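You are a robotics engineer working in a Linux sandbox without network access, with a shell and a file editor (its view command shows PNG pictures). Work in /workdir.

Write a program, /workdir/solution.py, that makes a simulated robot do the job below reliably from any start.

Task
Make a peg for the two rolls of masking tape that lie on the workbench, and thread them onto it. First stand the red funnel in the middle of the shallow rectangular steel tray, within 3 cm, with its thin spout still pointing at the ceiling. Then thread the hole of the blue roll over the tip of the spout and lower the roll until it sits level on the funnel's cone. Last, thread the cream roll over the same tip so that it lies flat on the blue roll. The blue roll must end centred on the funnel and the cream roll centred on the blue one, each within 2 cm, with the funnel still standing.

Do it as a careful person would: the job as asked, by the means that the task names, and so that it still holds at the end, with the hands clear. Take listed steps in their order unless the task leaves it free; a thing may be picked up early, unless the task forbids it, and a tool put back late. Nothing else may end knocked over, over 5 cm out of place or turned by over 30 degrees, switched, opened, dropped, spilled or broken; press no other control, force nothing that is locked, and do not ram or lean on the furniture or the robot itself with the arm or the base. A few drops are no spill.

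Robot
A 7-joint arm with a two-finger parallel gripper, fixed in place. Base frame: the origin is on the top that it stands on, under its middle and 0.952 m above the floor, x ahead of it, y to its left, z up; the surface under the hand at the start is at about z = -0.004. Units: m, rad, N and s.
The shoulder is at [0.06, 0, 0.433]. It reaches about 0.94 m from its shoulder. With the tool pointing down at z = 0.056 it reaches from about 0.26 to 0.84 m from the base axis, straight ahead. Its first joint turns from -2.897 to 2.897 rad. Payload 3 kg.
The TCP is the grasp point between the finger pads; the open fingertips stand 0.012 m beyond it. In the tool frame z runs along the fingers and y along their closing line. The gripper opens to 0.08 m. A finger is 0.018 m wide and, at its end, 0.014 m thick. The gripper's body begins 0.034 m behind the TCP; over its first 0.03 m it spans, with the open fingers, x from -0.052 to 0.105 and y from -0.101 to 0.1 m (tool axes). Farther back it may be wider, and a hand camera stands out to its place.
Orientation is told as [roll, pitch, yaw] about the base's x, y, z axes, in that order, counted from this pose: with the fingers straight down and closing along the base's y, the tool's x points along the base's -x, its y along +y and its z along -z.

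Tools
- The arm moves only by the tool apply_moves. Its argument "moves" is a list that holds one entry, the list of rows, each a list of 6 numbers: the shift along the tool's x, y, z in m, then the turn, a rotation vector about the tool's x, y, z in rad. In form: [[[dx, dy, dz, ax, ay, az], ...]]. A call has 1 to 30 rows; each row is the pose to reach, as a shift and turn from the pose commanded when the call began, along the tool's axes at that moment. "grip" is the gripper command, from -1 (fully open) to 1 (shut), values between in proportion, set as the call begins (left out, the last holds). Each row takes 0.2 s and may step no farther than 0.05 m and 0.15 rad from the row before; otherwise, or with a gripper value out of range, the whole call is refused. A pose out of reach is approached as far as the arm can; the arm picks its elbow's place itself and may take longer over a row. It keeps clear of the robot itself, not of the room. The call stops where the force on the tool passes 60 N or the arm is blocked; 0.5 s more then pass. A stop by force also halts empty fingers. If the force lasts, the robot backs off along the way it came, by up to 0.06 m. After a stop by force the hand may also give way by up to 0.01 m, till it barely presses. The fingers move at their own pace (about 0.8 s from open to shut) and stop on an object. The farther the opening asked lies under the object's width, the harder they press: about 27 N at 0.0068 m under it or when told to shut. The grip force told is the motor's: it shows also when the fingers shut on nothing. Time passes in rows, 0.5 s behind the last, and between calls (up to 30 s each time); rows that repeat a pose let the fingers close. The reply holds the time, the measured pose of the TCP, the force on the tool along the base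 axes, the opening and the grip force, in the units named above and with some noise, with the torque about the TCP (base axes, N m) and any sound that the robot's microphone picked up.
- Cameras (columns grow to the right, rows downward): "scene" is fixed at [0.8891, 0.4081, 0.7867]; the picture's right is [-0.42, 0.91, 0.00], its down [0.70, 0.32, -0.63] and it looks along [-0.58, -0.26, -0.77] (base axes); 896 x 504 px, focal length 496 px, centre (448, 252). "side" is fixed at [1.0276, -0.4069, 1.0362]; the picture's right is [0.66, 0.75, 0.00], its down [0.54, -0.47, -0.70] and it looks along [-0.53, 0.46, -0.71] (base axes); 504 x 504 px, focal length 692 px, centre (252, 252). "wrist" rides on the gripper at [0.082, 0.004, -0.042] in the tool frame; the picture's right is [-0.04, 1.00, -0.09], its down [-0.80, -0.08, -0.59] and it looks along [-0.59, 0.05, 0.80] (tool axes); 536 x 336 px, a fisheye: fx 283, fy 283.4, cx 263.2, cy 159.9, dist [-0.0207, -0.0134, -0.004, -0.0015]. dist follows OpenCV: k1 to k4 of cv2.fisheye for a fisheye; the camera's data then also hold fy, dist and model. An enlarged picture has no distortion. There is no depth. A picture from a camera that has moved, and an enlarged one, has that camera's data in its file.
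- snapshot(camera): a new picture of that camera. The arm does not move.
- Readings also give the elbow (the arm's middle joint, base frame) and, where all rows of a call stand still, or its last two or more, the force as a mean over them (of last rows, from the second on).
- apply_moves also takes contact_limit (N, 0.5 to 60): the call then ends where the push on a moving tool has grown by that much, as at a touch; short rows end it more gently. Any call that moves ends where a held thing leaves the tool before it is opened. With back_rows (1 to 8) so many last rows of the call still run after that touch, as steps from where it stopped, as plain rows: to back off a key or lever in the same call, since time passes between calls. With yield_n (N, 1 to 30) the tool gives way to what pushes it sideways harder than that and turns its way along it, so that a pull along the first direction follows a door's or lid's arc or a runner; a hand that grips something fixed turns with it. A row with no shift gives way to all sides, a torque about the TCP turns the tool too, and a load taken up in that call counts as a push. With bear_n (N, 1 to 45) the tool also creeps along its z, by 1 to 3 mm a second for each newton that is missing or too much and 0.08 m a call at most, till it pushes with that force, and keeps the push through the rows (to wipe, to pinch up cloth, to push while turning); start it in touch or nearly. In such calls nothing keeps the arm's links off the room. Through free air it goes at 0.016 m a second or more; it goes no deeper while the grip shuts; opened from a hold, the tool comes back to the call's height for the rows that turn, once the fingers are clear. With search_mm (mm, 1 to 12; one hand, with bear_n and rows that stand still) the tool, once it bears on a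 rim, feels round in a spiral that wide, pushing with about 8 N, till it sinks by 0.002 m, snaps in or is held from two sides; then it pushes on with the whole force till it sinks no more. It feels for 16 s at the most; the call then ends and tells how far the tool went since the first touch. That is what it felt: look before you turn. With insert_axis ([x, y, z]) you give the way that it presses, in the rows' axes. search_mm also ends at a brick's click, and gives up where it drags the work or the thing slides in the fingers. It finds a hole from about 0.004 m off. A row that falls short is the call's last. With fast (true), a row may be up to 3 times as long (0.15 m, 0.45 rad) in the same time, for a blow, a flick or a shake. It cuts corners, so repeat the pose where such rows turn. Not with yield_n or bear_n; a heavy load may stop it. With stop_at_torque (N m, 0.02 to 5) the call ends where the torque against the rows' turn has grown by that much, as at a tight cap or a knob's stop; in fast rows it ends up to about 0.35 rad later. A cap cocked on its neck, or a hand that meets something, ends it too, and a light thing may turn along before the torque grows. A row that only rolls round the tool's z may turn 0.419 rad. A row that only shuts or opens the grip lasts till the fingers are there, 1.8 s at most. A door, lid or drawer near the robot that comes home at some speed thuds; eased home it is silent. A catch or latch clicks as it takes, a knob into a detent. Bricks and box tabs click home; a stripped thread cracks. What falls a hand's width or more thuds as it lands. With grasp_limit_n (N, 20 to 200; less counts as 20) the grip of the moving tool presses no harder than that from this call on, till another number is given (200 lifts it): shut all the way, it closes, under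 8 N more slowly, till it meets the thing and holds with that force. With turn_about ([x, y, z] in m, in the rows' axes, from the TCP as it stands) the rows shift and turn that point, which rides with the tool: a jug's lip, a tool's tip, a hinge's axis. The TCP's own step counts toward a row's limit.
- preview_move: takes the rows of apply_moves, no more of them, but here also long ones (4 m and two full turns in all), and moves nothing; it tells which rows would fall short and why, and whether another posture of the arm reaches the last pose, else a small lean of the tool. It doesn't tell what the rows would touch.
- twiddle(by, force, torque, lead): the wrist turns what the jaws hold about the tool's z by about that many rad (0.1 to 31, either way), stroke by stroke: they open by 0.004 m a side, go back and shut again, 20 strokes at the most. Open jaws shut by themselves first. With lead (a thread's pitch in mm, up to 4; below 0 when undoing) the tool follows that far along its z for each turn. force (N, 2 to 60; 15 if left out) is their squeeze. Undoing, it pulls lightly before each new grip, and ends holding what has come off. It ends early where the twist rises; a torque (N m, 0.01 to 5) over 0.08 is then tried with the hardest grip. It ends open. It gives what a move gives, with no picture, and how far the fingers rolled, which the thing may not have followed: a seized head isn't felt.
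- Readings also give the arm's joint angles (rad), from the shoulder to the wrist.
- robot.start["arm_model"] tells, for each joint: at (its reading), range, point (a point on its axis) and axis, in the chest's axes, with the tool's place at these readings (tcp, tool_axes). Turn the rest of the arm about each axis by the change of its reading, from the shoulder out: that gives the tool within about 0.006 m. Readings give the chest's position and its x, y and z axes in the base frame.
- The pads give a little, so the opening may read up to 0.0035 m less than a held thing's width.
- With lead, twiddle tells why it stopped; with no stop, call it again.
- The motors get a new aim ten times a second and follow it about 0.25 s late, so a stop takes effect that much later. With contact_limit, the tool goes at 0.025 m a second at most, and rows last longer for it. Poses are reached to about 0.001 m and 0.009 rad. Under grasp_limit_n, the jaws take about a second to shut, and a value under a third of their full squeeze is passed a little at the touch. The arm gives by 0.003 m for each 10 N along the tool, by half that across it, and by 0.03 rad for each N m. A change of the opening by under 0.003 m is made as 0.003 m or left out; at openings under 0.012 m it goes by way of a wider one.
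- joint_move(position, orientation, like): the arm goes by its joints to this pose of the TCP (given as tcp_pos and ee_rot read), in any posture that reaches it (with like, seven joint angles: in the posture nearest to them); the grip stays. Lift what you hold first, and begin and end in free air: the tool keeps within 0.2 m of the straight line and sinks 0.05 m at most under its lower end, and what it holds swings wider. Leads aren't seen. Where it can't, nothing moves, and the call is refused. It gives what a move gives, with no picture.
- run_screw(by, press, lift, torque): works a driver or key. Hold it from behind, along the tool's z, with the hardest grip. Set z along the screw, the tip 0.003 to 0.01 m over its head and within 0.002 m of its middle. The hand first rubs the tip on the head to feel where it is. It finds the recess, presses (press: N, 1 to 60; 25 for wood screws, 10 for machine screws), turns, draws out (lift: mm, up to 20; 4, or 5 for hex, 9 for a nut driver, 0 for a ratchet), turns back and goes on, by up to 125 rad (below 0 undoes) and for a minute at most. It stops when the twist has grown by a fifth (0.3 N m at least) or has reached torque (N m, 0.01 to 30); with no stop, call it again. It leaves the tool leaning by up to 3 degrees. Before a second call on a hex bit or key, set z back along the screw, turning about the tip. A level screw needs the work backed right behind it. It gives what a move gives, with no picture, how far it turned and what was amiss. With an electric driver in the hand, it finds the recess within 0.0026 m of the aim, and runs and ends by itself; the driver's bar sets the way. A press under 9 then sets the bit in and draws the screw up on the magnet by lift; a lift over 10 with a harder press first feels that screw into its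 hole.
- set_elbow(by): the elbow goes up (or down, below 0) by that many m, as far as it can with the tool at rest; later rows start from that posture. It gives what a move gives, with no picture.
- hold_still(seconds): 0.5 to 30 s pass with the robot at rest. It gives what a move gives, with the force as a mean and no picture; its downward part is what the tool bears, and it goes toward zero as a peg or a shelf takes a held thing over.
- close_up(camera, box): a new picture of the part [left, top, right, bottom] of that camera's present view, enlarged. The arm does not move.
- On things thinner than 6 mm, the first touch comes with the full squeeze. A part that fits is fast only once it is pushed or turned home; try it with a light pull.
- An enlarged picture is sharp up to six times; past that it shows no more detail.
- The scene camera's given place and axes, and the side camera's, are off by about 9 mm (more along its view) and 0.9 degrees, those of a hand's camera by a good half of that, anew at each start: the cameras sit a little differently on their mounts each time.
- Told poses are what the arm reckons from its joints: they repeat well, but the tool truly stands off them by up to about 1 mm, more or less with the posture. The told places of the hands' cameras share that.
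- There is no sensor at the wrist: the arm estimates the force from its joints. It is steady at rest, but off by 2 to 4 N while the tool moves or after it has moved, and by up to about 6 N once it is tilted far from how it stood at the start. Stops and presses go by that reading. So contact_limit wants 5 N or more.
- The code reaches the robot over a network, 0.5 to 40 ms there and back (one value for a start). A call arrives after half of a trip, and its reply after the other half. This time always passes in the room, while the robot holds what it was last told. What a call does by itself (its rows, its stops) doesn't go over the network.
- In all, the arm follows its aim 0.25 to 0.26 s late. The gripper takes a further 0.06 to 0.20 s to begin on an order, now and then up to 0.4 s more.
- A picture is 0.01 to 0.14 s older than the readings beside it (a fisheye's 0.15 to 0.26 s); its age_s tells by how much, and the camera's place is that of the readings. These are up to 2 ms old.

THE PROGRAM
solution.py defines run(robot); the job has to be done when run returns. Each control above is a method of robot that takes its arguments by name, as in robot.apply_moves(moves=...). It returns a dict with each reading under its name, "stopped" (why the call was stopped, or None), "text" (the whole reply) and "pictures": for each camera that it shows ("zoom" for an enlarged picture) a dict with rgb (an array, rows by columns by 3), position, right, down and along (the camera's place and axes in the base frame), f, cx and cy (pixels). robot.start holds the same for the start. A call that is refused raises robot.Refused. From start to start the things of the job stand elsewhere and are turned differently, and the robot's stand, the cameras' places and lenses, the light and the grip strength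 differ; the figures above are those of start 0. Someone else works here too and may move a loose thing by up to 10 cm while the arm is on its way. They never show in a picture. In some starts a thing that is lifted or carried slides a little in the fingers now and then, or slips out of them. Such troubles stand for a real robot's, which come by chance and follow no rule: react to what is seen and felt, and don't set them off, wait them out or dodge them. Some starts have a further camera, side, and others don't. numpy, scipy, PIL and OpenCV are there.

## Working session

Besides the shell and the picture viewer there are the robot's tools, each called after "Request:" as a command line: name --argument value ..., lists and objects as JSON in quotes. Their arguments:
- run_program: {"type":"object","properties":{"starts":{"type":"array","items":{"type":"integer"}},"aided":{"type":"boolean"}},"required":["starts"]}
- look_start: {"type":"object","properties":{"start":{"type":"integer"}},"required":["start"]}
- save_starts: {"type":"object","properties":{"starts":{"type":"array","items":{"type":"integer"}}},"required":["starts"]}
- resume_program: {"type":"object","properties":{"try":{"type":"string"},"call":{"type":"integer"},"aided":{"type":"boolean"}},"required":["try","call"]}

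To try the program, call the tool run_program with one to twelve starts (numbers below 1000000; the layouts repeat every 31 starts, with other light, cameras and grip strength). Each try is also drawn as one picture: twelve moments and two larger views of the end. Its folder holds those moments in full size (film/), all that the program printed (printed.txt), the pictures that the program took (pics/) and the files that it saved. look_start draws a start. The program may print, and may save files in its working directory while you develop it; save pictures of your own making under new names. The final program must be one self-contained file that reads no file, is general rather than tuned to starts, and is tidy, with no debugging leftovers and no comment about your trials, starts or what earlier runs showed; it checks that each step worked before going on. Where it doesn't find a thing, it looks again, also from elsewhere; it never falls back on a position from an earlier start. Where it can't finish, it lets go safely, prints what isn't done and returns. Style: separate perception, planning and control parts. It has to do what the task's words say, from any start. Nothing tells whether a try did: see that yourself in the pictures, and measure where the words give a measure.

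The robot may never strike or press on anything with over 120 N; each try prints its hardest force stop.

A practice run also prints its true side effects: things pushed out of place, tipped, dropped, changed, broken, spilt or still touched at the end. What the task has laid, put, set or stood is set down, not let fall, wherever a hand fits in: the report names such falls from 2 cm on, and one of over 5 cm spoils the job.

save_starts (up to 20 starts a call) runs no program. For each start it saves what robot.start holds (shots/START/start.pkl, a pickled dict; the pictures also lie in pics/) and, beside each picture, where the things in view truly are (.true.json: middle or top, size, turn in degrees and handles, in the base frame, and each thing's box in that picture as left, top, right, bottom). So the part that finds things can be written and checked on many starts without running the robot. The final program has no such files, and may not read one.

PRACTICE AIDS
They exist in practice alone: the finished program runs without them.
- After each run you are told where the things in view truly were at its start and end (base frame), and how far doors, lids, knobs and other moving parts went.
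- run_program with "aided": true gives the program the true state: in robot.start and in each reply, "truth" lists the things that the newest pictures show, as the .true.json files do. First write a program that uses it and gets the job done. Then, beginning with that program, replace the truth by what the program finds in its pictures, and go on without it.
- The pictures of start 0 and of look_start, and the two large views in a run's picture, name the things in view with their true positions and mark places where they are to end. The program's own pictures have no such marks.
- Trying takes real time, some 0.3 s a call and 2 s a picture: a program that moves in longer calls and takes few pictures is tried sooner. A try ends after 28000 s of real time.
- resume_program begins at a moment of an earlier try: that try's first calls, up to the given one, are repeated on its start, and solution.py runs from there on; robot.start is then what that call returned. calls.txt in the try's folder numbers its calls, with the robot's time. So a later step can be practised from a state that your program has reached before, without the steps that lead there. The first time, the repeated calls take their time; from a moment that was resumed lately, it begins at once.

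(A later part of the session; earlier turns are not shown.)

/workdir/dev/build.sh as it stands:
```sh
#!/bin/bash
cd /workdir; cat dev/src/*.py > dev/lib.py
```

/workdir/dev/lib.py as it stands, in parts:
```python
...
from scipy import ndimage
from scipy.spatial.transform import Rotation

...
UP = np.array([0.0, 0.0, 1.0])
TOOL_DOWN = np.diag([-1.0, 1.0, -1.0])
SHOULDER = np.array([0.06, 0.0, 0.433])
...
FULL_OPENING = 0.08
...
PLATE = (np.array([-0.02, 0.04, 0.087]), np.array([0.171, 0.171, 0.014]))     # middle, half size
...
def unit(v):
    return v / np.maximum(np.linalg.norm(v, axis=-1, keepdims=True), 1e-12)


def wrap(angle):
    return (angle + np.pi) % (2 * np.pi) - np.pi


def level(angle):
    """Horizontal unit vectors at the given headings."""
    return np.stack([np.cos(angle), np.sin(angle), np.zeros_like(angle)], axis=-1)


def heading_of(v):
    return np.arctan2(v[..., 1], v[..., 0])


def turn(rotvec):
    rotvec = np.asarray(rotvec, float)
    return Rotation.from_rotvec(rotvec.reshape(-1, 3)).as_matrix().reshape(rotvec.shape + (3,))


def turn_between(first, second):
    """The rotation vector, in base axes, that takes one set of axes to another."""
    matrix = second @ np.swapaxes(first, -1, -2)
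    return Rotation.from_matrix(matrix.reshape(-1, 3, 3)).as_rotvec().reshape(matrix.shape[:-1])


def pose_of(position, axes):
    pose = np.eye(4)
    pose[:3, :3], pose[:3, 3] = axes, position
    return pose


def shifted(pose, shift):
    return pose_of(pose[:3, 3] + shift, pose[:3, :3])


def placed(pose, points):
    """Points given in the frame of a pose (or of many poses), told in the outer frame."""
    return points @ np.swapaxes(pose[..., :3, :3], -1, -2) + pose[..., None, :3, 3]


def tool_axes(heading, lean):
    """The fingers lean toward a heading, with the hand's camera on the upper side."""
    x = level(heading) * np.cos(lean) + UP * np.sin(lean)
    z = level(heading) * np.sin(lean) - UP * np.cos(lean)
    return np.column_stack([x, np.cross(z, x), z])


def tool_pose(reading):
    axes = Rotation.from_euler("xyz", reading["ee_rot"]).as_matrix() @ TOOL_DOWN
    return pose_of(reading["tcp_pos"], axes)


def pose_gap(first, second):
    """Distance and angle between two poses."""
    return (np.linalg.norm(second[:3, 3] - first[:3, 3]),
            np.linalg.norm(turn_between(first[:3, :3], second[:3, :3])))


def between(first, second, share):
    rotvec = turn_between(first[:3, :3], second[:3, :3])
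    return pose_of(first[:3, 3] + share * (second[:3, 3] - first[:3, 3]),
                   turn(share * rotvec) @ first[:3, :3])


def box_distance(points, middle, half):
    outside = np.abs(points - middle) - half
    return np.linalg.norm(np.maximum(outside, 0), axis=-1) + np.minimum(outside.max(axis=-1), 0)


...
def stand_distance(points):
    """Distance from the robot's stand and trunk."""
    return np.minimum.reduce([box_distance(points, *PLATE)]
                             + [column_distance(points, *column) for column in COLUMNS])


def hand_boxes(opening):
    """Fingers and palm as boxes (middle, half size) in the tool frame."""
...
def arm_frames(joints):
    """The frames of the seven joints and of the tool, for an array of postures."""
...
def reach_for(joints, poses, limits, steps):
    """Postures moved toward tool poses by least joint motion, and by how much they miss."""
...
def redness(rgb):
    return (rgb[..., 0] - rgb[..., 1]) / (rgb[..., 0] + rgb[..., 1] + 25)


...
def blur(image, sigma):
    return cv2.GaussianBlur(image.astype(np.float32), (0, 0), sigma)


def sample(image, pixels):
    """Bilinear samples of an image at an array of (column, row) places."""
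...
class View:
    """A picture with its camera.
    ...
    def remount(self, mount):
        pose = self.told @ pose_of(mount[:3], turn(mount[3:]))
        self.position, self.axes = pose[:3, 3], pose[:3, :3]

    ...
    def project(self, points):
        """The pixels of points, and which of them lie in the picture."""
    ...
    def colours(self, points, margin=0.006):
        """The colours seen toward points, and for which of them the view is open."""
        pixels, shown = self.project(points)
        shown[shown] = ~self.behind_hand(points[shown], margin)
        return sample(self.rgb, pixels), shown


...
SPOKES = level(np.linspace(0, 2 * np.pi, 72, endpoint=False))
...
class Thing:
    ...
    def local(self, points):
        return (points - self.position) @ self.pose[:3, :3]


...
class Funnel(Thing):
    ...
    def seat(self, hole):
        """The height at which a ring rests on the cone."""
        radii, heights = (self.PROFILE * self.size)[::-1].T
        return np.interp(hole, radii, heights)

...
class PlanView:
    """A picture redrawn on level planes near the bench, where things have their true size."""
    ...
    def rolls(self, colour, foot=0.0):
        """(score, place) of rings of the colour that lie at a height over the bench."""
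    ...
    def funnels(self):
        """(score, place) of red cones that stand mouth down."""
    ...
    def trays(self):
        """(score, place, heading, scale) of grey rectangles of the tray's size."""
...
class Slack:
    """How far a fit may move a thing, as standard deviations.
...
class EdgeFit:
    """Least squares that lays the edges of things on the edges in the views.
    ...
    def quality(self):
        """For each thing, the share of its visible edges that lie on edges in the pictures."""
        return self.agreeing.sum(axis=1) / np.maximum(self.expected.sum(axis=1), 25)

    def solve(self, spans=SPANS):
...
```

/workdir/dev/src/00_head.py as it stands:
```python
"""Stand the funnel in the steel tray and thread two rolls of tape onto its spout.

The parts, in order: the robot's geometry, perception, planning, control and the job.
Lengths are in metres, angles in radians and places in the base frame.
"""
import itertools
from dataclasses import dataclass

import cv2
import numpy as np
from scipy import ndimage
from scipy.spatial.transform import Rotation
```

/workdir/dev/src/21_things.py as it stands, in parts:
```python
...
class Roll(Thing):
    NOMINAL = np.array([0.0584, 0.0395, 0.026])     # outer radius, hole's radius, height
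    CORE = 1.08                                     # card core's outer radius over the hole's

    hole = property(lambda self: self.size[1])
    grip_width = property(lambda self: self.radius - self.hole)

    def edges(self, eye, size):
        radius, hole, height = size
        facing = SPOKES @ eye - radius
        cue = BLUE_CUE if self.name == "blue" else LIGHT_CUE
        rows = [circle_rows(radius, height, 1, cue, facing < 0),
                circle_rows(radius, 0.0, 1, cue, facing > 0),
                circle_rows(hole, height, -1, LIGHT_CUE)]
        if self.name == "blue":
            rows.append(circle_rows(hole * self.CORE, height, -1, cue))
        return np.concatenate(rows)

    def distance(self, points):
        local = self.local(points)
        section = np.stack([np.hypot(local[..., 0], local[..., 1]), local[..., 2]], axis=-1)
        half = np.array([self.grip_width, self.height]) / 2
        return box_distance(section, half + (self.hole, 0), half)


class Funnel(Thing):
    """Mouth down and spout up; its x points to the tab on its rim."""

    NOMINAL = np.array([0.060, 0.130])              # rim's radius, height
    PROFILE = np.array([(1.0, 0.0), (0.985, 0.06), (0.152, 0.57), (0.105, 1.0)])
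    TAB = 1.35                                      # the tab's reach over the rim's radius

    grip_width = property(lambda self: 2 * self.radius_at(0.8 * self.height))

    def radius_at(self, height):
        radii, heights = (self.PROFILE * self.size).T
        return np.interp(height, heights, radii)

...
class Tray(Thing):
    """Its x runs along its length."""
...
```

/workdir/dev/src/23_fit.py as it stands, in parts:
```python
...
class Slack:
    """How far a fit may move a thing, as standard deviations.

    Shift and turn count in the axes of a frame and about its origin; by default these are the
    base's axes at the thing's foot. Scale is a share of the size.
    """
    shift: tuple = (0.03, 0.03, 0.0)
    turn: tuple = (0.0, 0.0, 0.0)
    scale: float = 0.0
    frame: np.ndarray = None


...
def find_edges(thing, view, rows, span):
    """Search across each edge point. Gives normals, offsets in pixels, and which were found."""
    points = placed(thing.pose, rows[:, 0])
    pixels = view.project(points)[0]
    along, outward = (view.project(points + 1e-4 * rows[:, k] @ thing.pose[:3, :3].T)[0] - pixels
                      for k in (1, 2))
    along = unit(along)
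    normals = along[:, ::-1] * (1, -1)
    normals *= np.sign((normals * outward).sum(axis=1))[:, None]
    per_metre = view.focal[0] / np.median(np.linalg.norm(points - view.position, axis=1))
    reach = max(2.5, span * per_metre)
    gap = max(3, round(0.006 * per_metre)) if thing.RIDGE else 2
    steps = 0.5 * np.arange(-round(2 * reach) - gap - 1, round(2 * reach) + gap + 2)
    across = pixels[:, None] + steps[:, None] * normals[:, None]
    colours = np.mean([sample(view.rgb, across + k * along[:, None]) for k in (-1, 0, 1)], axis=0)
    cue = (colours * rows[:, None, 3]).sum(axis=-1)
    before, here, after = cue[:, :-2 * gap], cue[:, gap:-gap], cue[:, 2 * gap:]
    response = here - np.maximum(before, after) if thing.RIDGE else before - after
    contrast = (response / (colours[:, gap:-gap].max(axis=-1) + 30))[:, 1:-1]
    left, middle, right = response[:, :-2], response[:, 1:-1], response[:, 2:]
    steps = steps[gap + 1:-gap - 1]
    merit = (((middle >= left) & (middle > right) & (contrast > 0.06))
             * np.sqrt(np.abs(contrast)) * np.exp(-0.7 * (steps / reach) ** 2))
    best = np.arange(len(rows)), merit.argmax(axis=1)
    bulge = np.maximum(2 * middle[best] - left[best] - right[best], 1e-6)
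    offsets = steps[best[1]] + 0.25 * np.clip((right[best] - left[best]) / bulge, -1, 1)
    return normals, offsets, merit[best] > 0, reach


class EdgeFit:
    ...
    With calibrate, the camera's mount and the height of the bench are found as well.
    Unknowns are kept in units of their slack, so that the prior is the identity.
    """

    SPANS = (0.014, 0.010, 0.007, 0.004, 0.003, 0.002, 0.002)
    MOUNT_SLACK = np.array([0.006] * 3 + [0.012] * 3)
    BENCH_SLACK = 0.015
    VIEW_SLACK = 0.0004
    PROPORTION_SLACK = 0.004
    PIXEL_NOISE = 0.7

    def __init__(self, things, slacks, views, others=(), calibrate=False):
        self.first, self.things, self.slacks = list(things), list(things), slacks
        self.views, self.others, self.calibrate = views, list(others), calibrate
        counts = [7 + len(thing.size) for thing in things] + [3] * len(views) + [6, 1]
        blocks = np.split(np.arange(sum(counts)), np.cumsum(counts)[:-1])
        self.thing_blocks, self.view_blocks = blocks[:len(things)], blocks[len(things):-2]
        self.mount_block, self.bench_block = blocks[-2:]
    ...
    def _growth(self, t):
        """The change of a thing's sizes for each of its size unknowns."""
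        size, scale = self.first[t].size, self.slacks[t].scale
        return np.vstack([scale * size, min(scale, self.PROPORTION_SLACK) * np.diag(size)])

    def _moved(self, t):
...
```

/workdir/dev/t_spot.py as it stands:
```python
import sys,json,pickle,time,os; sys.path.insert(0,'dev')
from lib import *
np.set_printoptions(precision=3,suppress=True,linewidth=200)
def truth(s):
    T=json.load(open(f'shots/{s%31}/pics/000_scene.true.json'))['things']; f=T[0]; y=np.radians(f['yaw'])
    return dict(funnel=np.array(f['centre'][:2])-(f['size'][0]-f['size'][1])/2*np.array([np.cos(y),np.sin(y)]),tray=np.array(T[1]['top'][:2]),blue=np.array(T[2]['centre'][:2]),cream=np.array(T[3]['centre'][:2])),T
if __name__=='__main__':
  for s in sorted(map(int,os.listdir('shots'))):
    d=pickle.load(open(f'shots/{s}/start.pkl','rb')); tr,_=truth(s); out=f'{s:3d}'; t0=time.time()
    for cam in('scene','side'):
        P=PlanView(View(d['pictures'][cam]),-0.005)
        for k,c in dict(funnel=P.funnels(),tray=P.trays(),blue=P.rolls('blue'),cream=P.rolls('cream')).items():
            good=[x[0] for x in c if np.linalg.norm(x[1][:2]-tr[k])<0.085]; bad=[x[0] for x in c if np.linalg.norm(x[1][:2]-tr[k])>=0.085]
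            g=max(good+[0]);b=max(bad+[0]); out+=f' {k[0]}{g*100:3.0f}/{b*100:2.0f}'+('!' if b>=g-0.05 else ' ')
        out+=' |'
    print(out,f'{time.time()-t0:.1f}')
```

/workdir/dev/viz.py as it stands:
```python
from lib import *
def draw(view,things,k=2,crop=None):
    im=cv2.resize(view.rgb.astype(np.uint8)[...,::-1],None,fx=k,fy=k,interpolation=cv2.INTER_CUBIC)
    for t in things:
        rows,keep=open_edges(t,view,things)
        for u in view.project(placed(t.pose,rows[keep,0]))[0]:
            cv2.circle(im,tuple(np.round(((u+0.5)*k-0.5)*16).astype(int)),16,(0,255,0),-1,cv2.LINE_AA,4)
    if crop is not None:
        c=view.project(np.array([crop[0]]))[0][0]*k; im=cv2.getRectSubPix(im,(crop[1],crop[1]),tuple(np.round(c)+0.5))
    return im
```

View /workdir/pics/a.png

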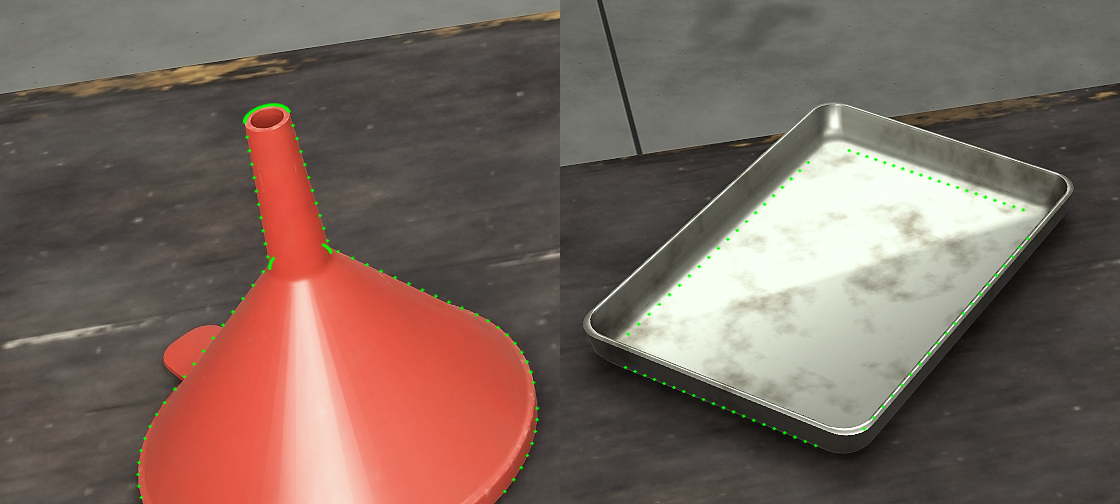

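```bash
cd /workdir && sed -i 's|\[(1.0, 0.0), (0.985, 0.06), (0.152, 0.57), (0.105, 1.0)\]|[(1.0, 0.0), (0.999, 0.047), (0.15, 0.576), (0.104, 1.0)]|; s|0.0584, 0.0395, 0.026|0.0584, 0.0396, 0.026|' dev/src/21_things.py && dev/build.sh && cat > dev/t_cal.py <<'EOF'
import sys,pickle,time; sys.path.insert(0,'dev')
from viz import *
from t_spot import truth
np.set_printoptions(precision=1,suppress=True,linewidth=200)
def cal(s,sel=slice(None)):
    found,D=pickle.load(open(f'runs/007_start{s}/survey.pkl','rb'))
    S=[[View(p,tool_pose(r),r['grip_width']) for p,r,_ in st] for st in D]
    V=[st[0] for st in S]; tr,T=truth(s); things=[]
    for n,at in zip(('funnel','tray','blue','cream'),found):
        v=max(V,key=lambda v:unit(at-v.position)@v.axes[:,2]); P=PlanView(v,-0.005,at,0.25)
        if n=='funnel': c=P.funnels()[0]; things.append(Funnel(n,pose_of(c[1],np.eye(3))))
        elif n=='tray': c=P.trays()[0]; things.append(Tray(n,pose_of(c[1],turn(c[2]*UP)),c[3]))
        else: c=P.rolls(n)[0]; things.append(Roll(n,pose_of(c[1],np.eye(3))))
    t0=time.time()
    F=EdgeFit(things,[Slack(turn=(0,0,0.2*(t.name=='tray')),scale=0.06) for t in things],V[sel],calibrate=True).solve((0.014,)+EdgeFit.SPANS)
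    z=T[0]['foot_top_z'][0]
    print(s,f'{time.time()-t0:.1f}s mount',F.mount*1000,'q',F.quality*100,'dz',(F.things[0].position[2]-z)*1000)
    for t,x in zip(F.things,T): print('   ',t.name,(t.position[:2]-tr[t.name])*1000,t.size*1000,x['size'],np.round(t.size/t.NOMINAL*100,1))
    for st in S:
        for v in st: v.remount(F.mount)
    return S,F
if __name__=='__main__':
  for s in (3,4,6,18):
    S,F=cal(s); pickle.dump((S,F.things),open(f'dev/cal{s}.pkl','wb'))
EOF
python3 dev/t_cal.py
```

```text
3 1.0s mount [ 1.3 -1.   2.   0.7 -6.2  0.1] q [93.6 78.2 98.4 98.4] dz 0.061554160492596766
    funnel [-1.5  0.2] [ 62.2 133.8] [0.146, 0.124, 0.135] [103.6 102.9]
    tray [-3.3  3.5] [105.9  69.9  18. ] [0.203, 0.138] [102.8  97.7 100.2]
    blue [-1.3 -0. ] [60.5 40.6 26.8] [0.121, 0.121, 0.027] [103.7 102.6 103.2]
    cream [-1.2 -0.6] [60.8 41.  27. ] [0.121, 0.121, 0.027] [104.1 103.5 103.7]
4 1.1s mount [ 1.7 -0.9 -3.9 -8.4  4.5  8.1] q [95.1 96.3 95.9 98.1] dz 2.0145168632848653
    funnel [0.6 0.1] [ 61.8 133.3] [0.145, 0.124, 0.135] [103.  102.6]
    tray [ 0.  -0.3] [105.9  73.7  18.5] [0.202, 0.138] [102.8 103.1 103. ]
    blue [-1.  -0.4] [60.1 40.5 26.6] [0.121, 0.121, 0.027] [102.9 102.3 102.3]
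    cream [-1.6 -1.8] [60.5 40.8 26.9] [0.121, 0.121, 0.027] [103.6 103.1 103.3]
6 1.0s mount [  6.6  -3.1 -11.6  -8.7  -7.9   0.9] q [98.2 94.6 93.8 99.1] dz 1.9333767886960533
    funnel [-0.6 -0.4] [ 61.4 132.9] [0.145, 0.123, 0.134] [102.4 102.2]
    tray [-0.9 -1.5] [105.4  73.4  18.5] [0.202, 0.137] [102.3 102.7 102.6]
    blue [-0. -0.] [60.2 40.5 26.6] [0.12, 0.12, 0.027] [103.1 102.4 102.3]
    cream [-0.5 -0.7] [60.8 40.1 26.7] [0.12, 0.12, 0.027] [104.  101.1 102.5]
18 0.9s mount [ 4.1 -4.7 11.4  0.6  5.   4.3] q [97.3 87.6 97.9 97.1] dz 2.20171043355625
    funnel [ 0.7 -1.2] [ 61.6 133.9] [0.145, 0.123, 0.134] [102.6 103. ]
    tray [-0.1 -0.6] [105.6  73.2  18.5] [0.202, 0.137] [102.6 102.3 102.6]
    blue [ 0.8 -0.4] [60.1 40.5 26.5] [0.12, 0.12, 0.027] [102.9 102.2 101.9]
    cream [ 0.2 -0.3] [60.2 40.7 26.8] [0.12, 0.12, 0.027] [103.1 102.8 102.9]
```

```bash
cd /workdir && python3 -c "
import sys,pickle; sys.path.insert(0,'dev')
from viz import *
rows=[]
for s in (3,18):
    S,T=pickle.load(open(f'dev/cal{s}.pkl','rb'))
    rows.append(np.hstack([draw(st[0],T[1:2],3,(T[1].position,400)) for st in S[:4]]))
cv2.imwrite('pics/a.png',np.vstack(rows))"
```

```text
(no output)
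```

View /workdir/pics/a.png

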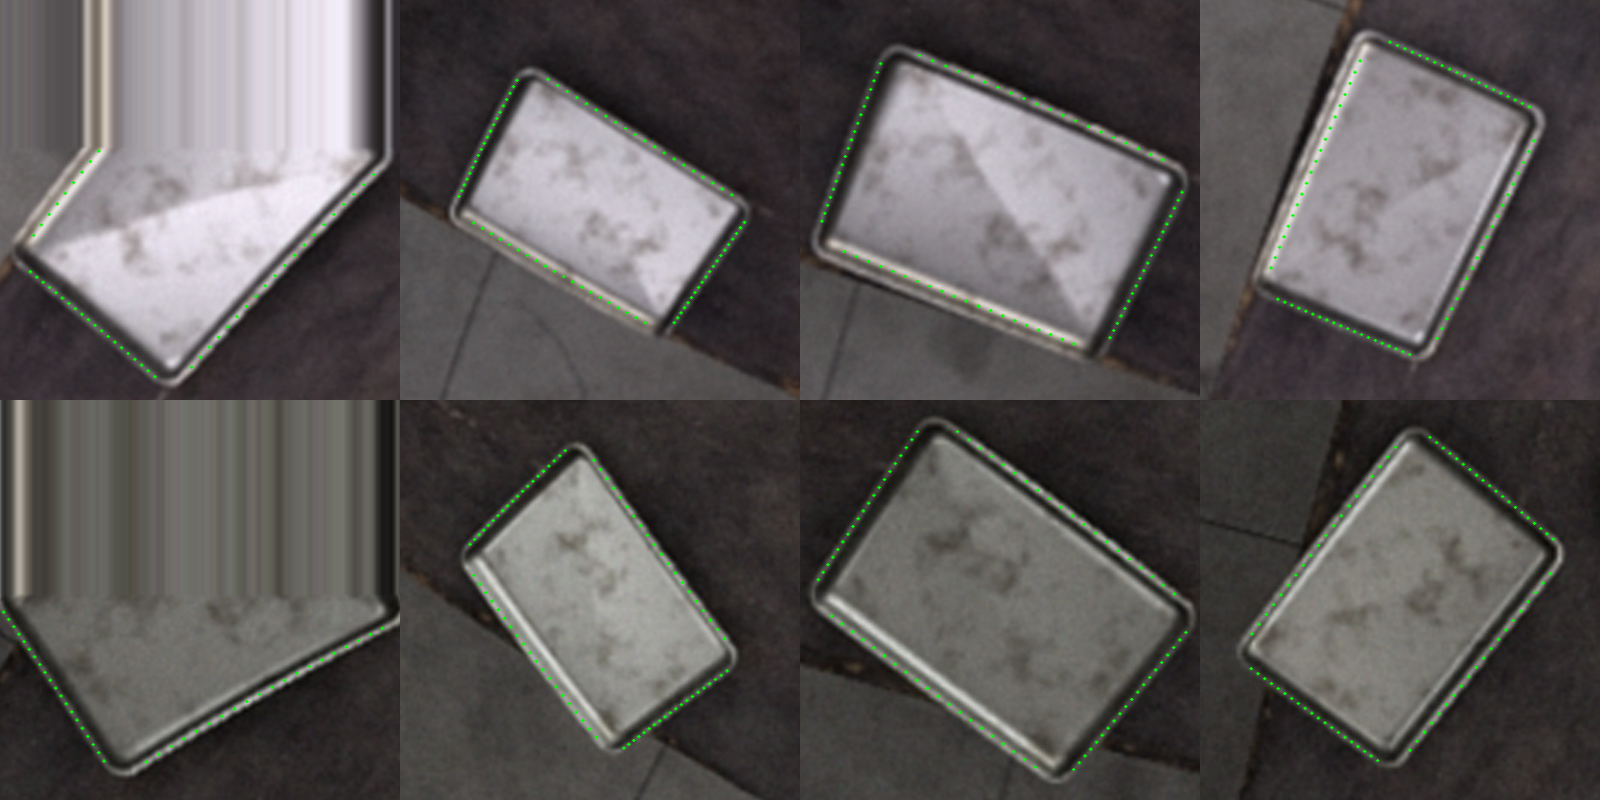

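```bash
cd /workdir && python3 - <<'EOF'
s=open('dev/src/23_fit.py').read()
s=s.replace("""    base's axes at the thing's foot. Scale is a share of the size.
""","""    base's axes at the thing's foot. Scale is a share of all sizes together, stretch of each.
""").replace("""    scale: float = 0.0
""","""    scale: float = 0.0
    stretch: float = 0.0
""").replace("    PROPORTION_SLACK = 0.004\n","").replace("""        size, scale = self.first[t].size, self.slacks[t].scale
        return np.vstack([scale * size, min(scale, self.PROPORTION_SLACK) * np.diag(size)])
""","""        size, slack = self.first[t].size, self.slacks[t]
        return np.vstack([slack.scale * size, slack.stretch * np.diag(size)])
""").replace("""    merit = (((middle >= left) & (middle > right) & (contrast > 0.06))
             * np.sqrt(np.abs(contrast)) * np.exp(-0.7 * (steps / reach) ** 2))
""","""    peaks = (middle >= left) & (middle > right) & (contrast > 0.06)
    # Highlights inside the tray outshine its rim, which is told by being the outermost line.
    strength = (np.clip(contrast, 0, 0.15) * np.exp(steps / reach) if thing.RIDGE
                else np.maximum(contrast, 0))
    merit = peaks * np.sqrt(strength) * np.exp(-0.7 * (steps / reach) ** 2)
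""")
open('dev/src/23_fit.py','w').write(s)
EOF
cat > dev/src/24_clutter.py <<'EOF'
# ======================================================================================
# Perception: what else stands on the bench
# ======================================================================================

def raised_points(views, bench):
    """Points that stand above the bench, from the parallax between views a little apart."""
    first, others = views[0], views[1:]
    rows, columns = first.rgb.shape[:2]

    def full(coarse):
        return cv2.resize(coarse.astype(np.float32), (columns, rows))

    def detail(view):
        light = np.log(view.rgb + 25)
        return blur(light, 0.7) - blur(light, 2.5)

    def energy(image):
        return cv2.blur(cv2.transform(image * image, np.ones((1, 3))), (7, 7))

    grid = np.meshgrid(*((np.arange(n // 4) + 0.5) * n / (n // 4) - 0.5 for n in (columns, rows)))
    pixels = np.stack(grid, axis=-1)
    rays = first.rays(pixels)
    usable = ndimage.binary_erosion(first.colours(first.position + rays)[1], iterations=2)
    own, theirs = detail(first), [detail(view) for view in others]
    own_energy = energy(own) + 2e-4
    nearness = np.arange(0.3, 6.5, 0.1)
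    costs = np.zeros((len(nearness), len(others)) + usable.shape, np.float32)
    for n, k in np.ndindex(costs.shape[:2]):
        there = others[k].project(first.position + rays / nearness[n])[0]
        warped = cv2.remap(theirs[k], full(there), None, cv2.INTER_LINEAR)
        cost = sample(energy(own - warped) / (own_energy + energy(warped)), pixels)
        costs[n, k] = np.where(sample(usable.astype(np.float32), there) > 0.5, cost, np.nan)
    costs = costs.mean(axis=1)
    heights = first.position[2] - bench + rays[..., 2] / nearness[:, None, None]
    low_unseen = (np.isnan(costs) & (heights < 0.02)).any(axis=0)
    costs = np.nan_to_num(costs, nan=1.0)
    best, least = costs.argmin(axis=0), costs.min(axis=0)
    rivals = (heights < 0.012) | (np.abs(np.arange(len(nearness))[:, None, None] - best) > 3)
    sure = (usable & ~low_unseen & (least < 0.2) & (sample(own_energy, pixels) > 1.2e-3)
            & (np.where(rivals, costs, 1).min(axis=0) > 2 * least + 0.08))
    return first.position + rays[sure] / nearness[best[sure], None]


EOF
dev/build.sh; python3 dev/t_cal.py | grep -E "mount|tray"; cat > dev/t_st.py <<'EOF'
import sys,pickle,time; sys.path.insert(0,'dev')
from viz import *
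def plot(P,T,sz=520):
    mid=np.mean([t.position for t in T],0)[:2]; im=np.zeros((sz,sz,3),np.uint8); k=sz/1.5
    px=lambda p:tuple(np.round((p[:2]-mid)*[k,-k]+sz/2).astype(int))
    for t in T: cv2.circle(im,px(t.position),int(t.radius*k),(255,255,255),1)
    cv2.rectangle(im,px((PLATE[0]-PLATE[1])),px(PLATE[0]+PLATE[1]),(128,128,128),1)
    lut=cv2.applyColorMap(np.arange(256,dtype=np.uint8),cv2.COLORMAP_JET)[:,0]
    for p in P[np.argsort(P[:,2])]: cv2.circle(im,px(p),1,lut[int(np.clip(p[2]/0.3,0,1)*255)].tolist(),-1)
    return im
if __name__=='__main__':
  ims=[]
  for s in (3,4,6,18):
    S,T=pickle.load(open(f'dev/cal{s}.pkl','rb')); t0=time.time()
    P=[raised_points(st,T[0].position[2]) for st in S]; print(s,time.time()-t0,[len(p) for p in P]); pickle.dump(P,open(f'dev/pts{s}.pkl','wb'))
    P=np.vstack(P); ims.append(plot(P[P[:,2]>0.025],T))
  cv2.imwrite('pics/a.png',np.vstack([np.hstack(ims[:2]),np.hstack(ims[2:])]))
EOF
python3 dev/t_st.py
```

```text
3 1.0s mount [ 1.1 -0.4  1.8  1.7 -5.7  0.2] q [93.1 71.4 96.5 98.3] dz 0.4588119869111291
    tray [-1.1  0.2] [106.   73.6  18.5] [0.203, 0.138] [102.9 102.9 102.9]
4 1.0s mount [ 1.8 -0.9 -4.  -8.5  4.3  8.1] q [94.9 96.3 96.6 98. ] dz 1.9293520685040648
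    tray [ 0.  -0.3] [106.   73.6  18.5] [0.202, 0.138] [102.9 102.9 102.9]
6 0.9s mount [  6.6  -3.  -11.8  -8.8  -8.1   0.8] q [98.5 94.6 91.  92.7] dz 2.3171946652958537
    tray [-0.8 -1.5] [105.5  73.2  18.4] [0.202, 0.137] [102.4 102.4 102.4]
18 0.9s mount [ 4.  -4.3 11.3  1.4  5.2  4.4] q [77.5 87.9 97.7 97.1] dz 2.3172344058818677
    tray [-0.1 -0.6] [105.6  73.3  18.4] [0.202, 0.137] [102.5 102.5 102.5]
3 2.533979892730713 [0, 9, 3, 0, 0, 10, 11, 0]
4 2.50418758392334 [0, 0, 64, 0, 9, 0, 6, 3]
6 2.1983530521392822 [0, 0, 2, 0, 0, 11, 0]
18 2.312979221343994 [0, 47, 63, 0, 0, 18, 0]
```

View /workdir/pics/a.png

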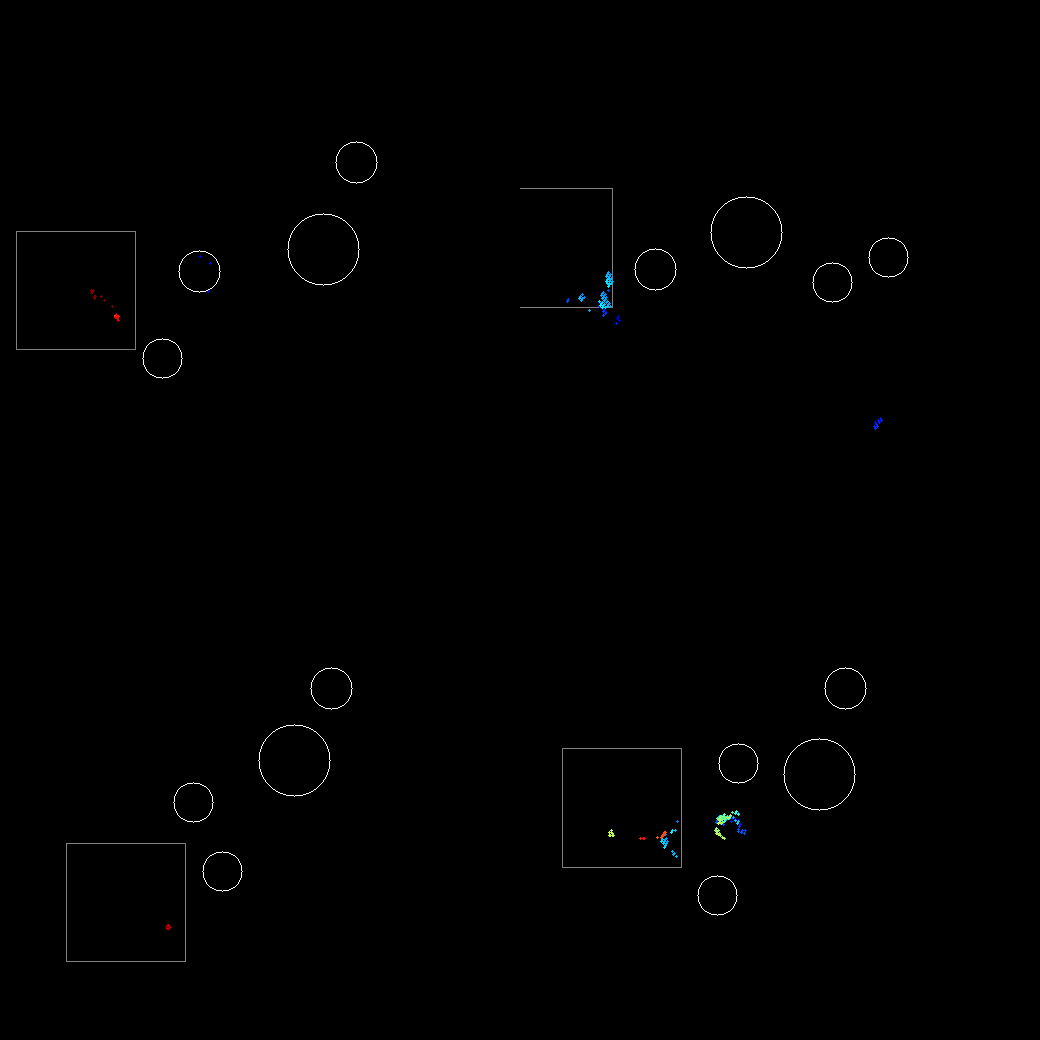

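```bash
cd /workdir && sed -i 's|sample(usable.astype(np.float32), there) > 0.5|sample(usable.astype(np.float32), there / 4) > 0.5|' dev/src/24_clutter.py && dev/build.sh && python3 dev/t_st.py
```

```text
3 2.8020124435424805 [196, 248, 307, 253, 576, 513, 587, 581]
4 2.9653475284576416 [570, 582, 264, 435, 436, 332, 479, 603]
6 2.535784959793091 [224, 374, 301, 323, 674, 527, 479]
18 2.355376958847046 [226, 223, 220, 250, 627, 385, 437]
```

View /workdir/pics/a.png

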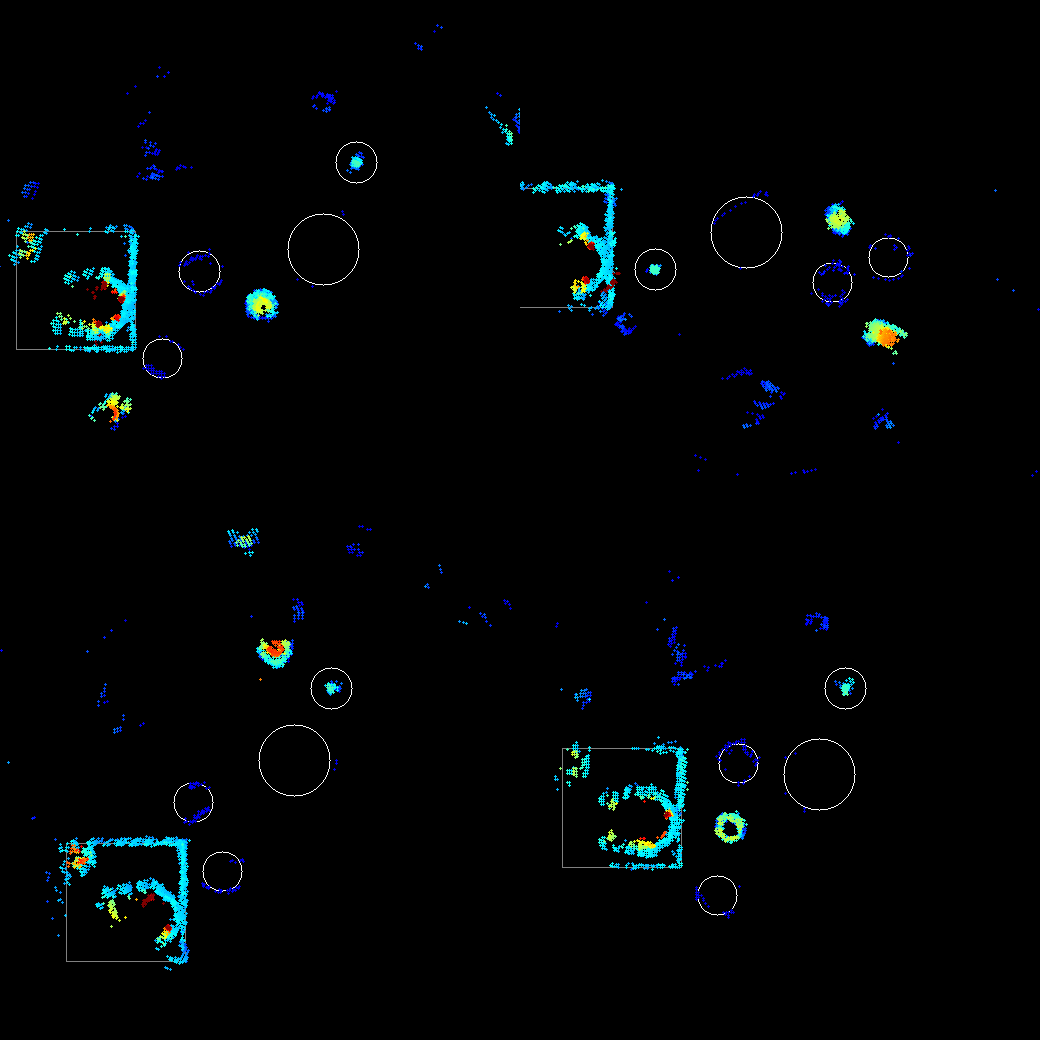

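```bash
cd /workdir && python3 - <<'EOF'
s=open('dev/src/24_clutter.py').read()
s=s.replace("""    return first.position + rays[sure] / nearness[best[sure], None]

""","""    below, above = (np.take_along_axis(costs, np.clip(best + k, 0, len(costs) - 1)[None], 0)[0]
                    for k in (-1, 1))
    finer = nearness[best] + 0.05 * (below - above) / np.maximum(below + above - 2 * least, 1e-6)
    return first.position + rays[sure] / finer[sure, None]


class Clutter:
    \"\"\"A map of the distance from whatever stands on the bench besides the things of the job.\"\"\"

    CELL, REACH, TALLEST = 0.01, 1.3, 0.3
    UNSEEN_DISTANCE = 0.02      # space that no view has shown counts as this near to something

    def __init__(self, bench):
        self.corner = np.array([-self.REACH, -self.REACH, bench])
        self.points, self.views, self._field = np.zeros((0, 3)), [], None

    def add(self, views):
        points = raised_points(views, self.corner[2])
        keep = (stand_distance(points) > 0.025) & (np.abs(points).max(axis=1) < self.REACH - 0.02)
        keep &= box_distance(points[:, :2], PLATE[0][:2], PLATE[1][:2]) > 0.015
        keep &= points[:, 2] < self.corner[2] + self.TALLEST
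        self.points, self._field = np.vstack([self.points, points[keep]]), None
        self.views.append(views[0])

    def leave_out(self, thing):
        keep = thing.distance(self.points) > 0.025
        if not keep.all():
            self.points, self._field = self.points[keep], None

    def distance(self, points):
        if self._field is None:
            self._field = self._build()
        cells = np.moveaxis((points - self.corner) / self.CELL, -1, 0)
        return ndimage.map_coordinates(self._field, cells, order=1, mode="nearest")

    def _build(self):
        count = round(2 * self.REACH / self.CELL)
        company = KDTree(self.points).query_ball_point(self.points, 0.018, return_length=True)
        points = self.points[company >= 4] - self.corner
        tops = np.full((count, count), -1.0)
        np.maximum.at(tops, tuple(np.round(points[:, :2] / self.CELL).astype(int).T), points[:, 2])
        seen = self._seen_heights(count)
        tops[tops > np.maximum(seen - 0.02, 0.07)] = self.TALLEST
        # Anything tall is taken to be at least as wide as a bottle below its neck.
        disc = np.hypot(*np.mgrid[-2:3, -2:3]) < 2.3
        body = ndimage.maximum_filter(np.where(tops > 0.14, tops - 0.06, -1), footprint=disc)
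        tops = np.maximum(tops, np.where(ndimage.maximum_filter(tops, 7) < body + 0.08, body, -1))
        tops[0, 0] = 0
        heights = np.arange(0, self.TALLEST + 0.16, self.CELL)
        field = ndimage.distance_transform_edt(heights > tops[..., None] + 0.005) * self.CELL
        unseen = (seen[..., None] < 0.08) & (heights < self.TALLEST)
        return np.minimum(field, np.where(unseen, 0.055 + self.UNSEEN_DISTANCE, 1))

    def _seen_heights(self, count):
        \"\"\"For each cell, the height up to which some view has shown it.\"\"\"
        ticks, heights = (np.arange(count // 4) * 4 + 1.5) * self.CELL, np.arange(0.04, 0.33, 0.04)
        points = np.stack(np.meshgrid(ticks, ticks, heights, indexing="ij"), axis=-1) + self.corner
        shown = np.any([view.colours(points)[1] for view in self.views], axis=0)
        return np.kron((shown * heights).max(axis=-1), np.ones((4, 4)))

""")
open('dev/src/24_clutter.py','w').write(s)
s=open('dev/src/00_head.py').read()
s=s.replace("from scipy.spatial.transform","from scipy.spatial import KDTree\nfrom scipy.spatial.transform")
open('dev/src/00_head.py','w').write(s)
EOF
cat > dev/src/25_world.py <<'EOF'
# ======================================================================================
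# Perception: where the things are
# ======================================================================================

NAMES = ("funnel", "tray", "blue", "cream")
GOOD_FIT, FAIR_FIT = 0.8, 0.55


def spot(name, plan_view):
    """Rough guesses at a thing in one picture, as (score, thing), best first."""
    if name == "tray":
        return [(score, Tray(name, pose_of(at, turn(heading * UP)), scale))
                for score, at, heading, scale in plan_view.trays()]
    kind, found = (Funnel, plan_view.funnels()) if name == "funnel" else (Roll, plan_view.rolls(name))
    return [(score, kind(name, pose_of(at, np.eye(3)))) for score, at in found]


def spot_in_all(name, plan_views, apart):
    """Distinct guesses from several pictures, those that most pictures share first."""
    guesses = sorted((guess for plan_view in plan_views for guess in spot(name, plan_view)),
                     key=lambda guess: -guess[0])
    things, votes = [], []
    for score, thing in guesses:
        gaps = [np.linalg.norm(thing.position - other.position) for other in things]
        if gaps and min(gaps) < apart:
            votes[np.argmin(gaps)] += score ** 6
        else:
            things.append(thing)
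            votes.append(score ** 6)
    return [things[k] for k in np.argsort(votes)[::-1]]


def turned(thing, rotvec, about):
    change = pose_of(about, turn(rotvec)) @ pose_of(-about, np.eye(3))
    return thing.at(change @ thing.pose)


class World:
    """What is known of the bench, the hand camera's mount and the things."""

    def __init__(self):
        self.bench, self.mount, self.things, self.clutter = 0.0, np.zeros(6), {}, None

    def others(self, name):
        return [thing for thing in self.things.values() if thing.name != name]

    def note(self, thing):
        self.things[thing.name] = thing
        self.clutter.leave_out(thing)
        return thing

    def map_clutter(self, station):
        self.clutter.add(station)
        for thing in self.things.values():
            self.clutter.leave_out(thing)

    def calibrate(self, stations):
        """Find the things, the bench's height and the mount together. Tells if that worked."""
        views = [station[0] for station in stations]
        plan_views = [self._plan_view(view) for view in views]
        things = [thing for name in NAMES for thing in spot_in_all(name, plan_views, 0.05)[:1]]
        slacks = [Slack(turn=(0, 0, 0.2 * thing.RIDGE), scale=0.06) for thing in things]
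        if len(things) < 2:
            return False
        fit = EdgeFit(things, slacks, views, calibrate=True).solve((0.02, 0.016) + EdgeFit.SPANS)
        good = [thing for thing, quality in zip(fit.things, fit.quality) if quality > FAIR_FIT]
        if len(good) < 2:
            return False
        self.bench, self.mount = good[0].position[2], fit.mount
        self.clutter, self.things = Clutter(self.bench), {thing.name: thing for thing in good}
        for thing in good:
            self.measure(thing, views)
        for station in stations:
            self.map_clutter(station)
        return True

    def measure(self, guess, views):
        """Find the size and place of a thing that stands flat on the bench."""
        usual = np.median([thing.radius / thing.NOMINAL[0] for thing in self.things.values()])
        guesses = [guess] + [type(guess)(guess.name, shifted(guess.pose, shift), usual)
                             for shift in 0.005 * level(guess.heading + np.arange(4) * np.pi / 2)]
        yaw = (0, 0, 0.2 * guess.RIDGE)
        thing = self._best_fit(guesses, Slack(turn=yaw, scale=0.05), views, enough=0.9)[1]
        if thing is None:
            return None
        fine = EdgeFit([thing], [Slack(turn=yaw, scale=0.02, stretch=0.002)], views,
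                       self.others(thing.name)).solve((0.002, 0.002))
        return self.note(self._with_tab(fine.things[0], views))

    def follow_resting(self, name, views):
        """Update a thing that lies as it did, though it may have been pushed along."""
        thing = self.things[name]
        slack = Slack(shift=(0.03, 0.03, 0.0004), turn=(0, 0, 0.2 * thing.RIDGE))

        def guesses():
            yield thing
            for guess in spot_in_all(name, [self._plan_view(view) for view in views], 0.01)[:3]:
                yield thing.at(guess.pose)

        found = self._best_fit(guesses(), slack, views)[1]
        return found and self.note(self._with_tab(found, views))

    def follow_held(self, name, grip, view):
        """Update a thing in the fingers, which was held with the tool at grip in its frame."""
        thing = self.things[name].at(view.tool @ np.linalg.inv(grip))
        slack = Slack(shift=(0.005, 0.001, 0.005), turn=(0.01, 0.1, 0.01), frame=view.tool)
        guesses = (turned(thing.at(shifted(thing.pose, -sag * UP)), swing * view.tool[:3, 1],
                          view.tool[:3, 3])
                   for sag in (0, 0.008) for swing in (0, 0.2, -0.2, 0.45, -0.45))
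        found = self._best_fit(guesses, slack, [view], spans=EdgeFit.SPANS[2:])[1]
        self.things[name] = found or thing
        return found

    def find_anyhow(self, name, views):
        """Find a thing in whatever attitude it has come to rest."""
        plan_views = [self._plan_view(view) for view in views]
        if name not in self.things:
            found = (self.measure(guess, views) for guess in spot_in_all(name, plan_views, 0.03)[:3])
            return next(filter(None, found), None)
        thing = self.things[name]
        if thing.RIDGE:
            return self.follow_resting(name, views)

        def guesses():
            yield thing
            upright = [thing.at(guess.pose) for guess in spot_in_all(name, plan_views, 0.02)[:3]]
            yield from upright

        slack = Slack(shift=(0.03, 0.03, 0.01), turn=(0.15, 0.15, 0))
        found = self._best_fit(guesses(), slack, views)[1]
        return found and self.note(self._with_tab(found, views))

    def _plan_view(self, view):
        along = view.axes[:, 2]
        middle = view.position + along * (view.position[2] - self.bench) / max(-along[2], 0.5)
        return PlanView(view, self.bench, middle, 0.36)

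    def _best_fit(self, guesses, slack, views, enough=GOOD_FIT, spans=EdgeFit.SPANS):
        best = (FAIR_FIT, None)
        for guess in guesses:
            fit = EdgeFit([guess], [slack], views, self.others(guess.name)).solve(spans)
            if fit.quality[0] > best[0]:
                best = (fit.quality[0], fit.things[0])
            if best[0] > enough:
                break
        return best

    def _with_tab(self, thing, views):
        """A funnel turned about its axis so that its x points to the tab, where that shows."""
        if not isinstance(thing, Funnel):
            return thing
        earlier = self.things.get(thing.name, thing).pose[:3, 0] @ thing.pose[:3, :3]
        red, looks = np.zeros(len(SPOKES)), np.zeros(len(SPOKES))
        points = placed(thing.pose, 1.2 * thing.radius * SPOKES + 0.002 * UP)
        for view in views:
            colours, shown = view.colours(points)
            toward = unit(view.position - points)[:, None] * np.arange(0, 0.2, 0.005)[:, None]
            shown &= thing.distance(points[:, None] + np.hstack([toward, -toward])).min(1) > 0.004
            red += shown * (redness(colours) > 0.14)
            looks += shown
        share = red / (looks + 0.2)
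        merit = (ndimage.uniform_filter1d(share, 4, mode="wrap")
                 - np.maximum(np.roll(share, 5), np.roll(share, -5)))
        tab = (merit > merit.max() - 0.1) @ SPOKES if merit.max() > 0.35 else earlier
        return thing.at(thing.pose @ pose_of(np.zeros(3), turn(heading_of(tab) * UP)))


EOF
cat > dev/src/30_plan.py <<'EOF'
# ======================================================================================
# Planning: grips and goals
# ======================================================================================

# A roll is held by its wall with the hand leaning sideways this far, so that the spout passes
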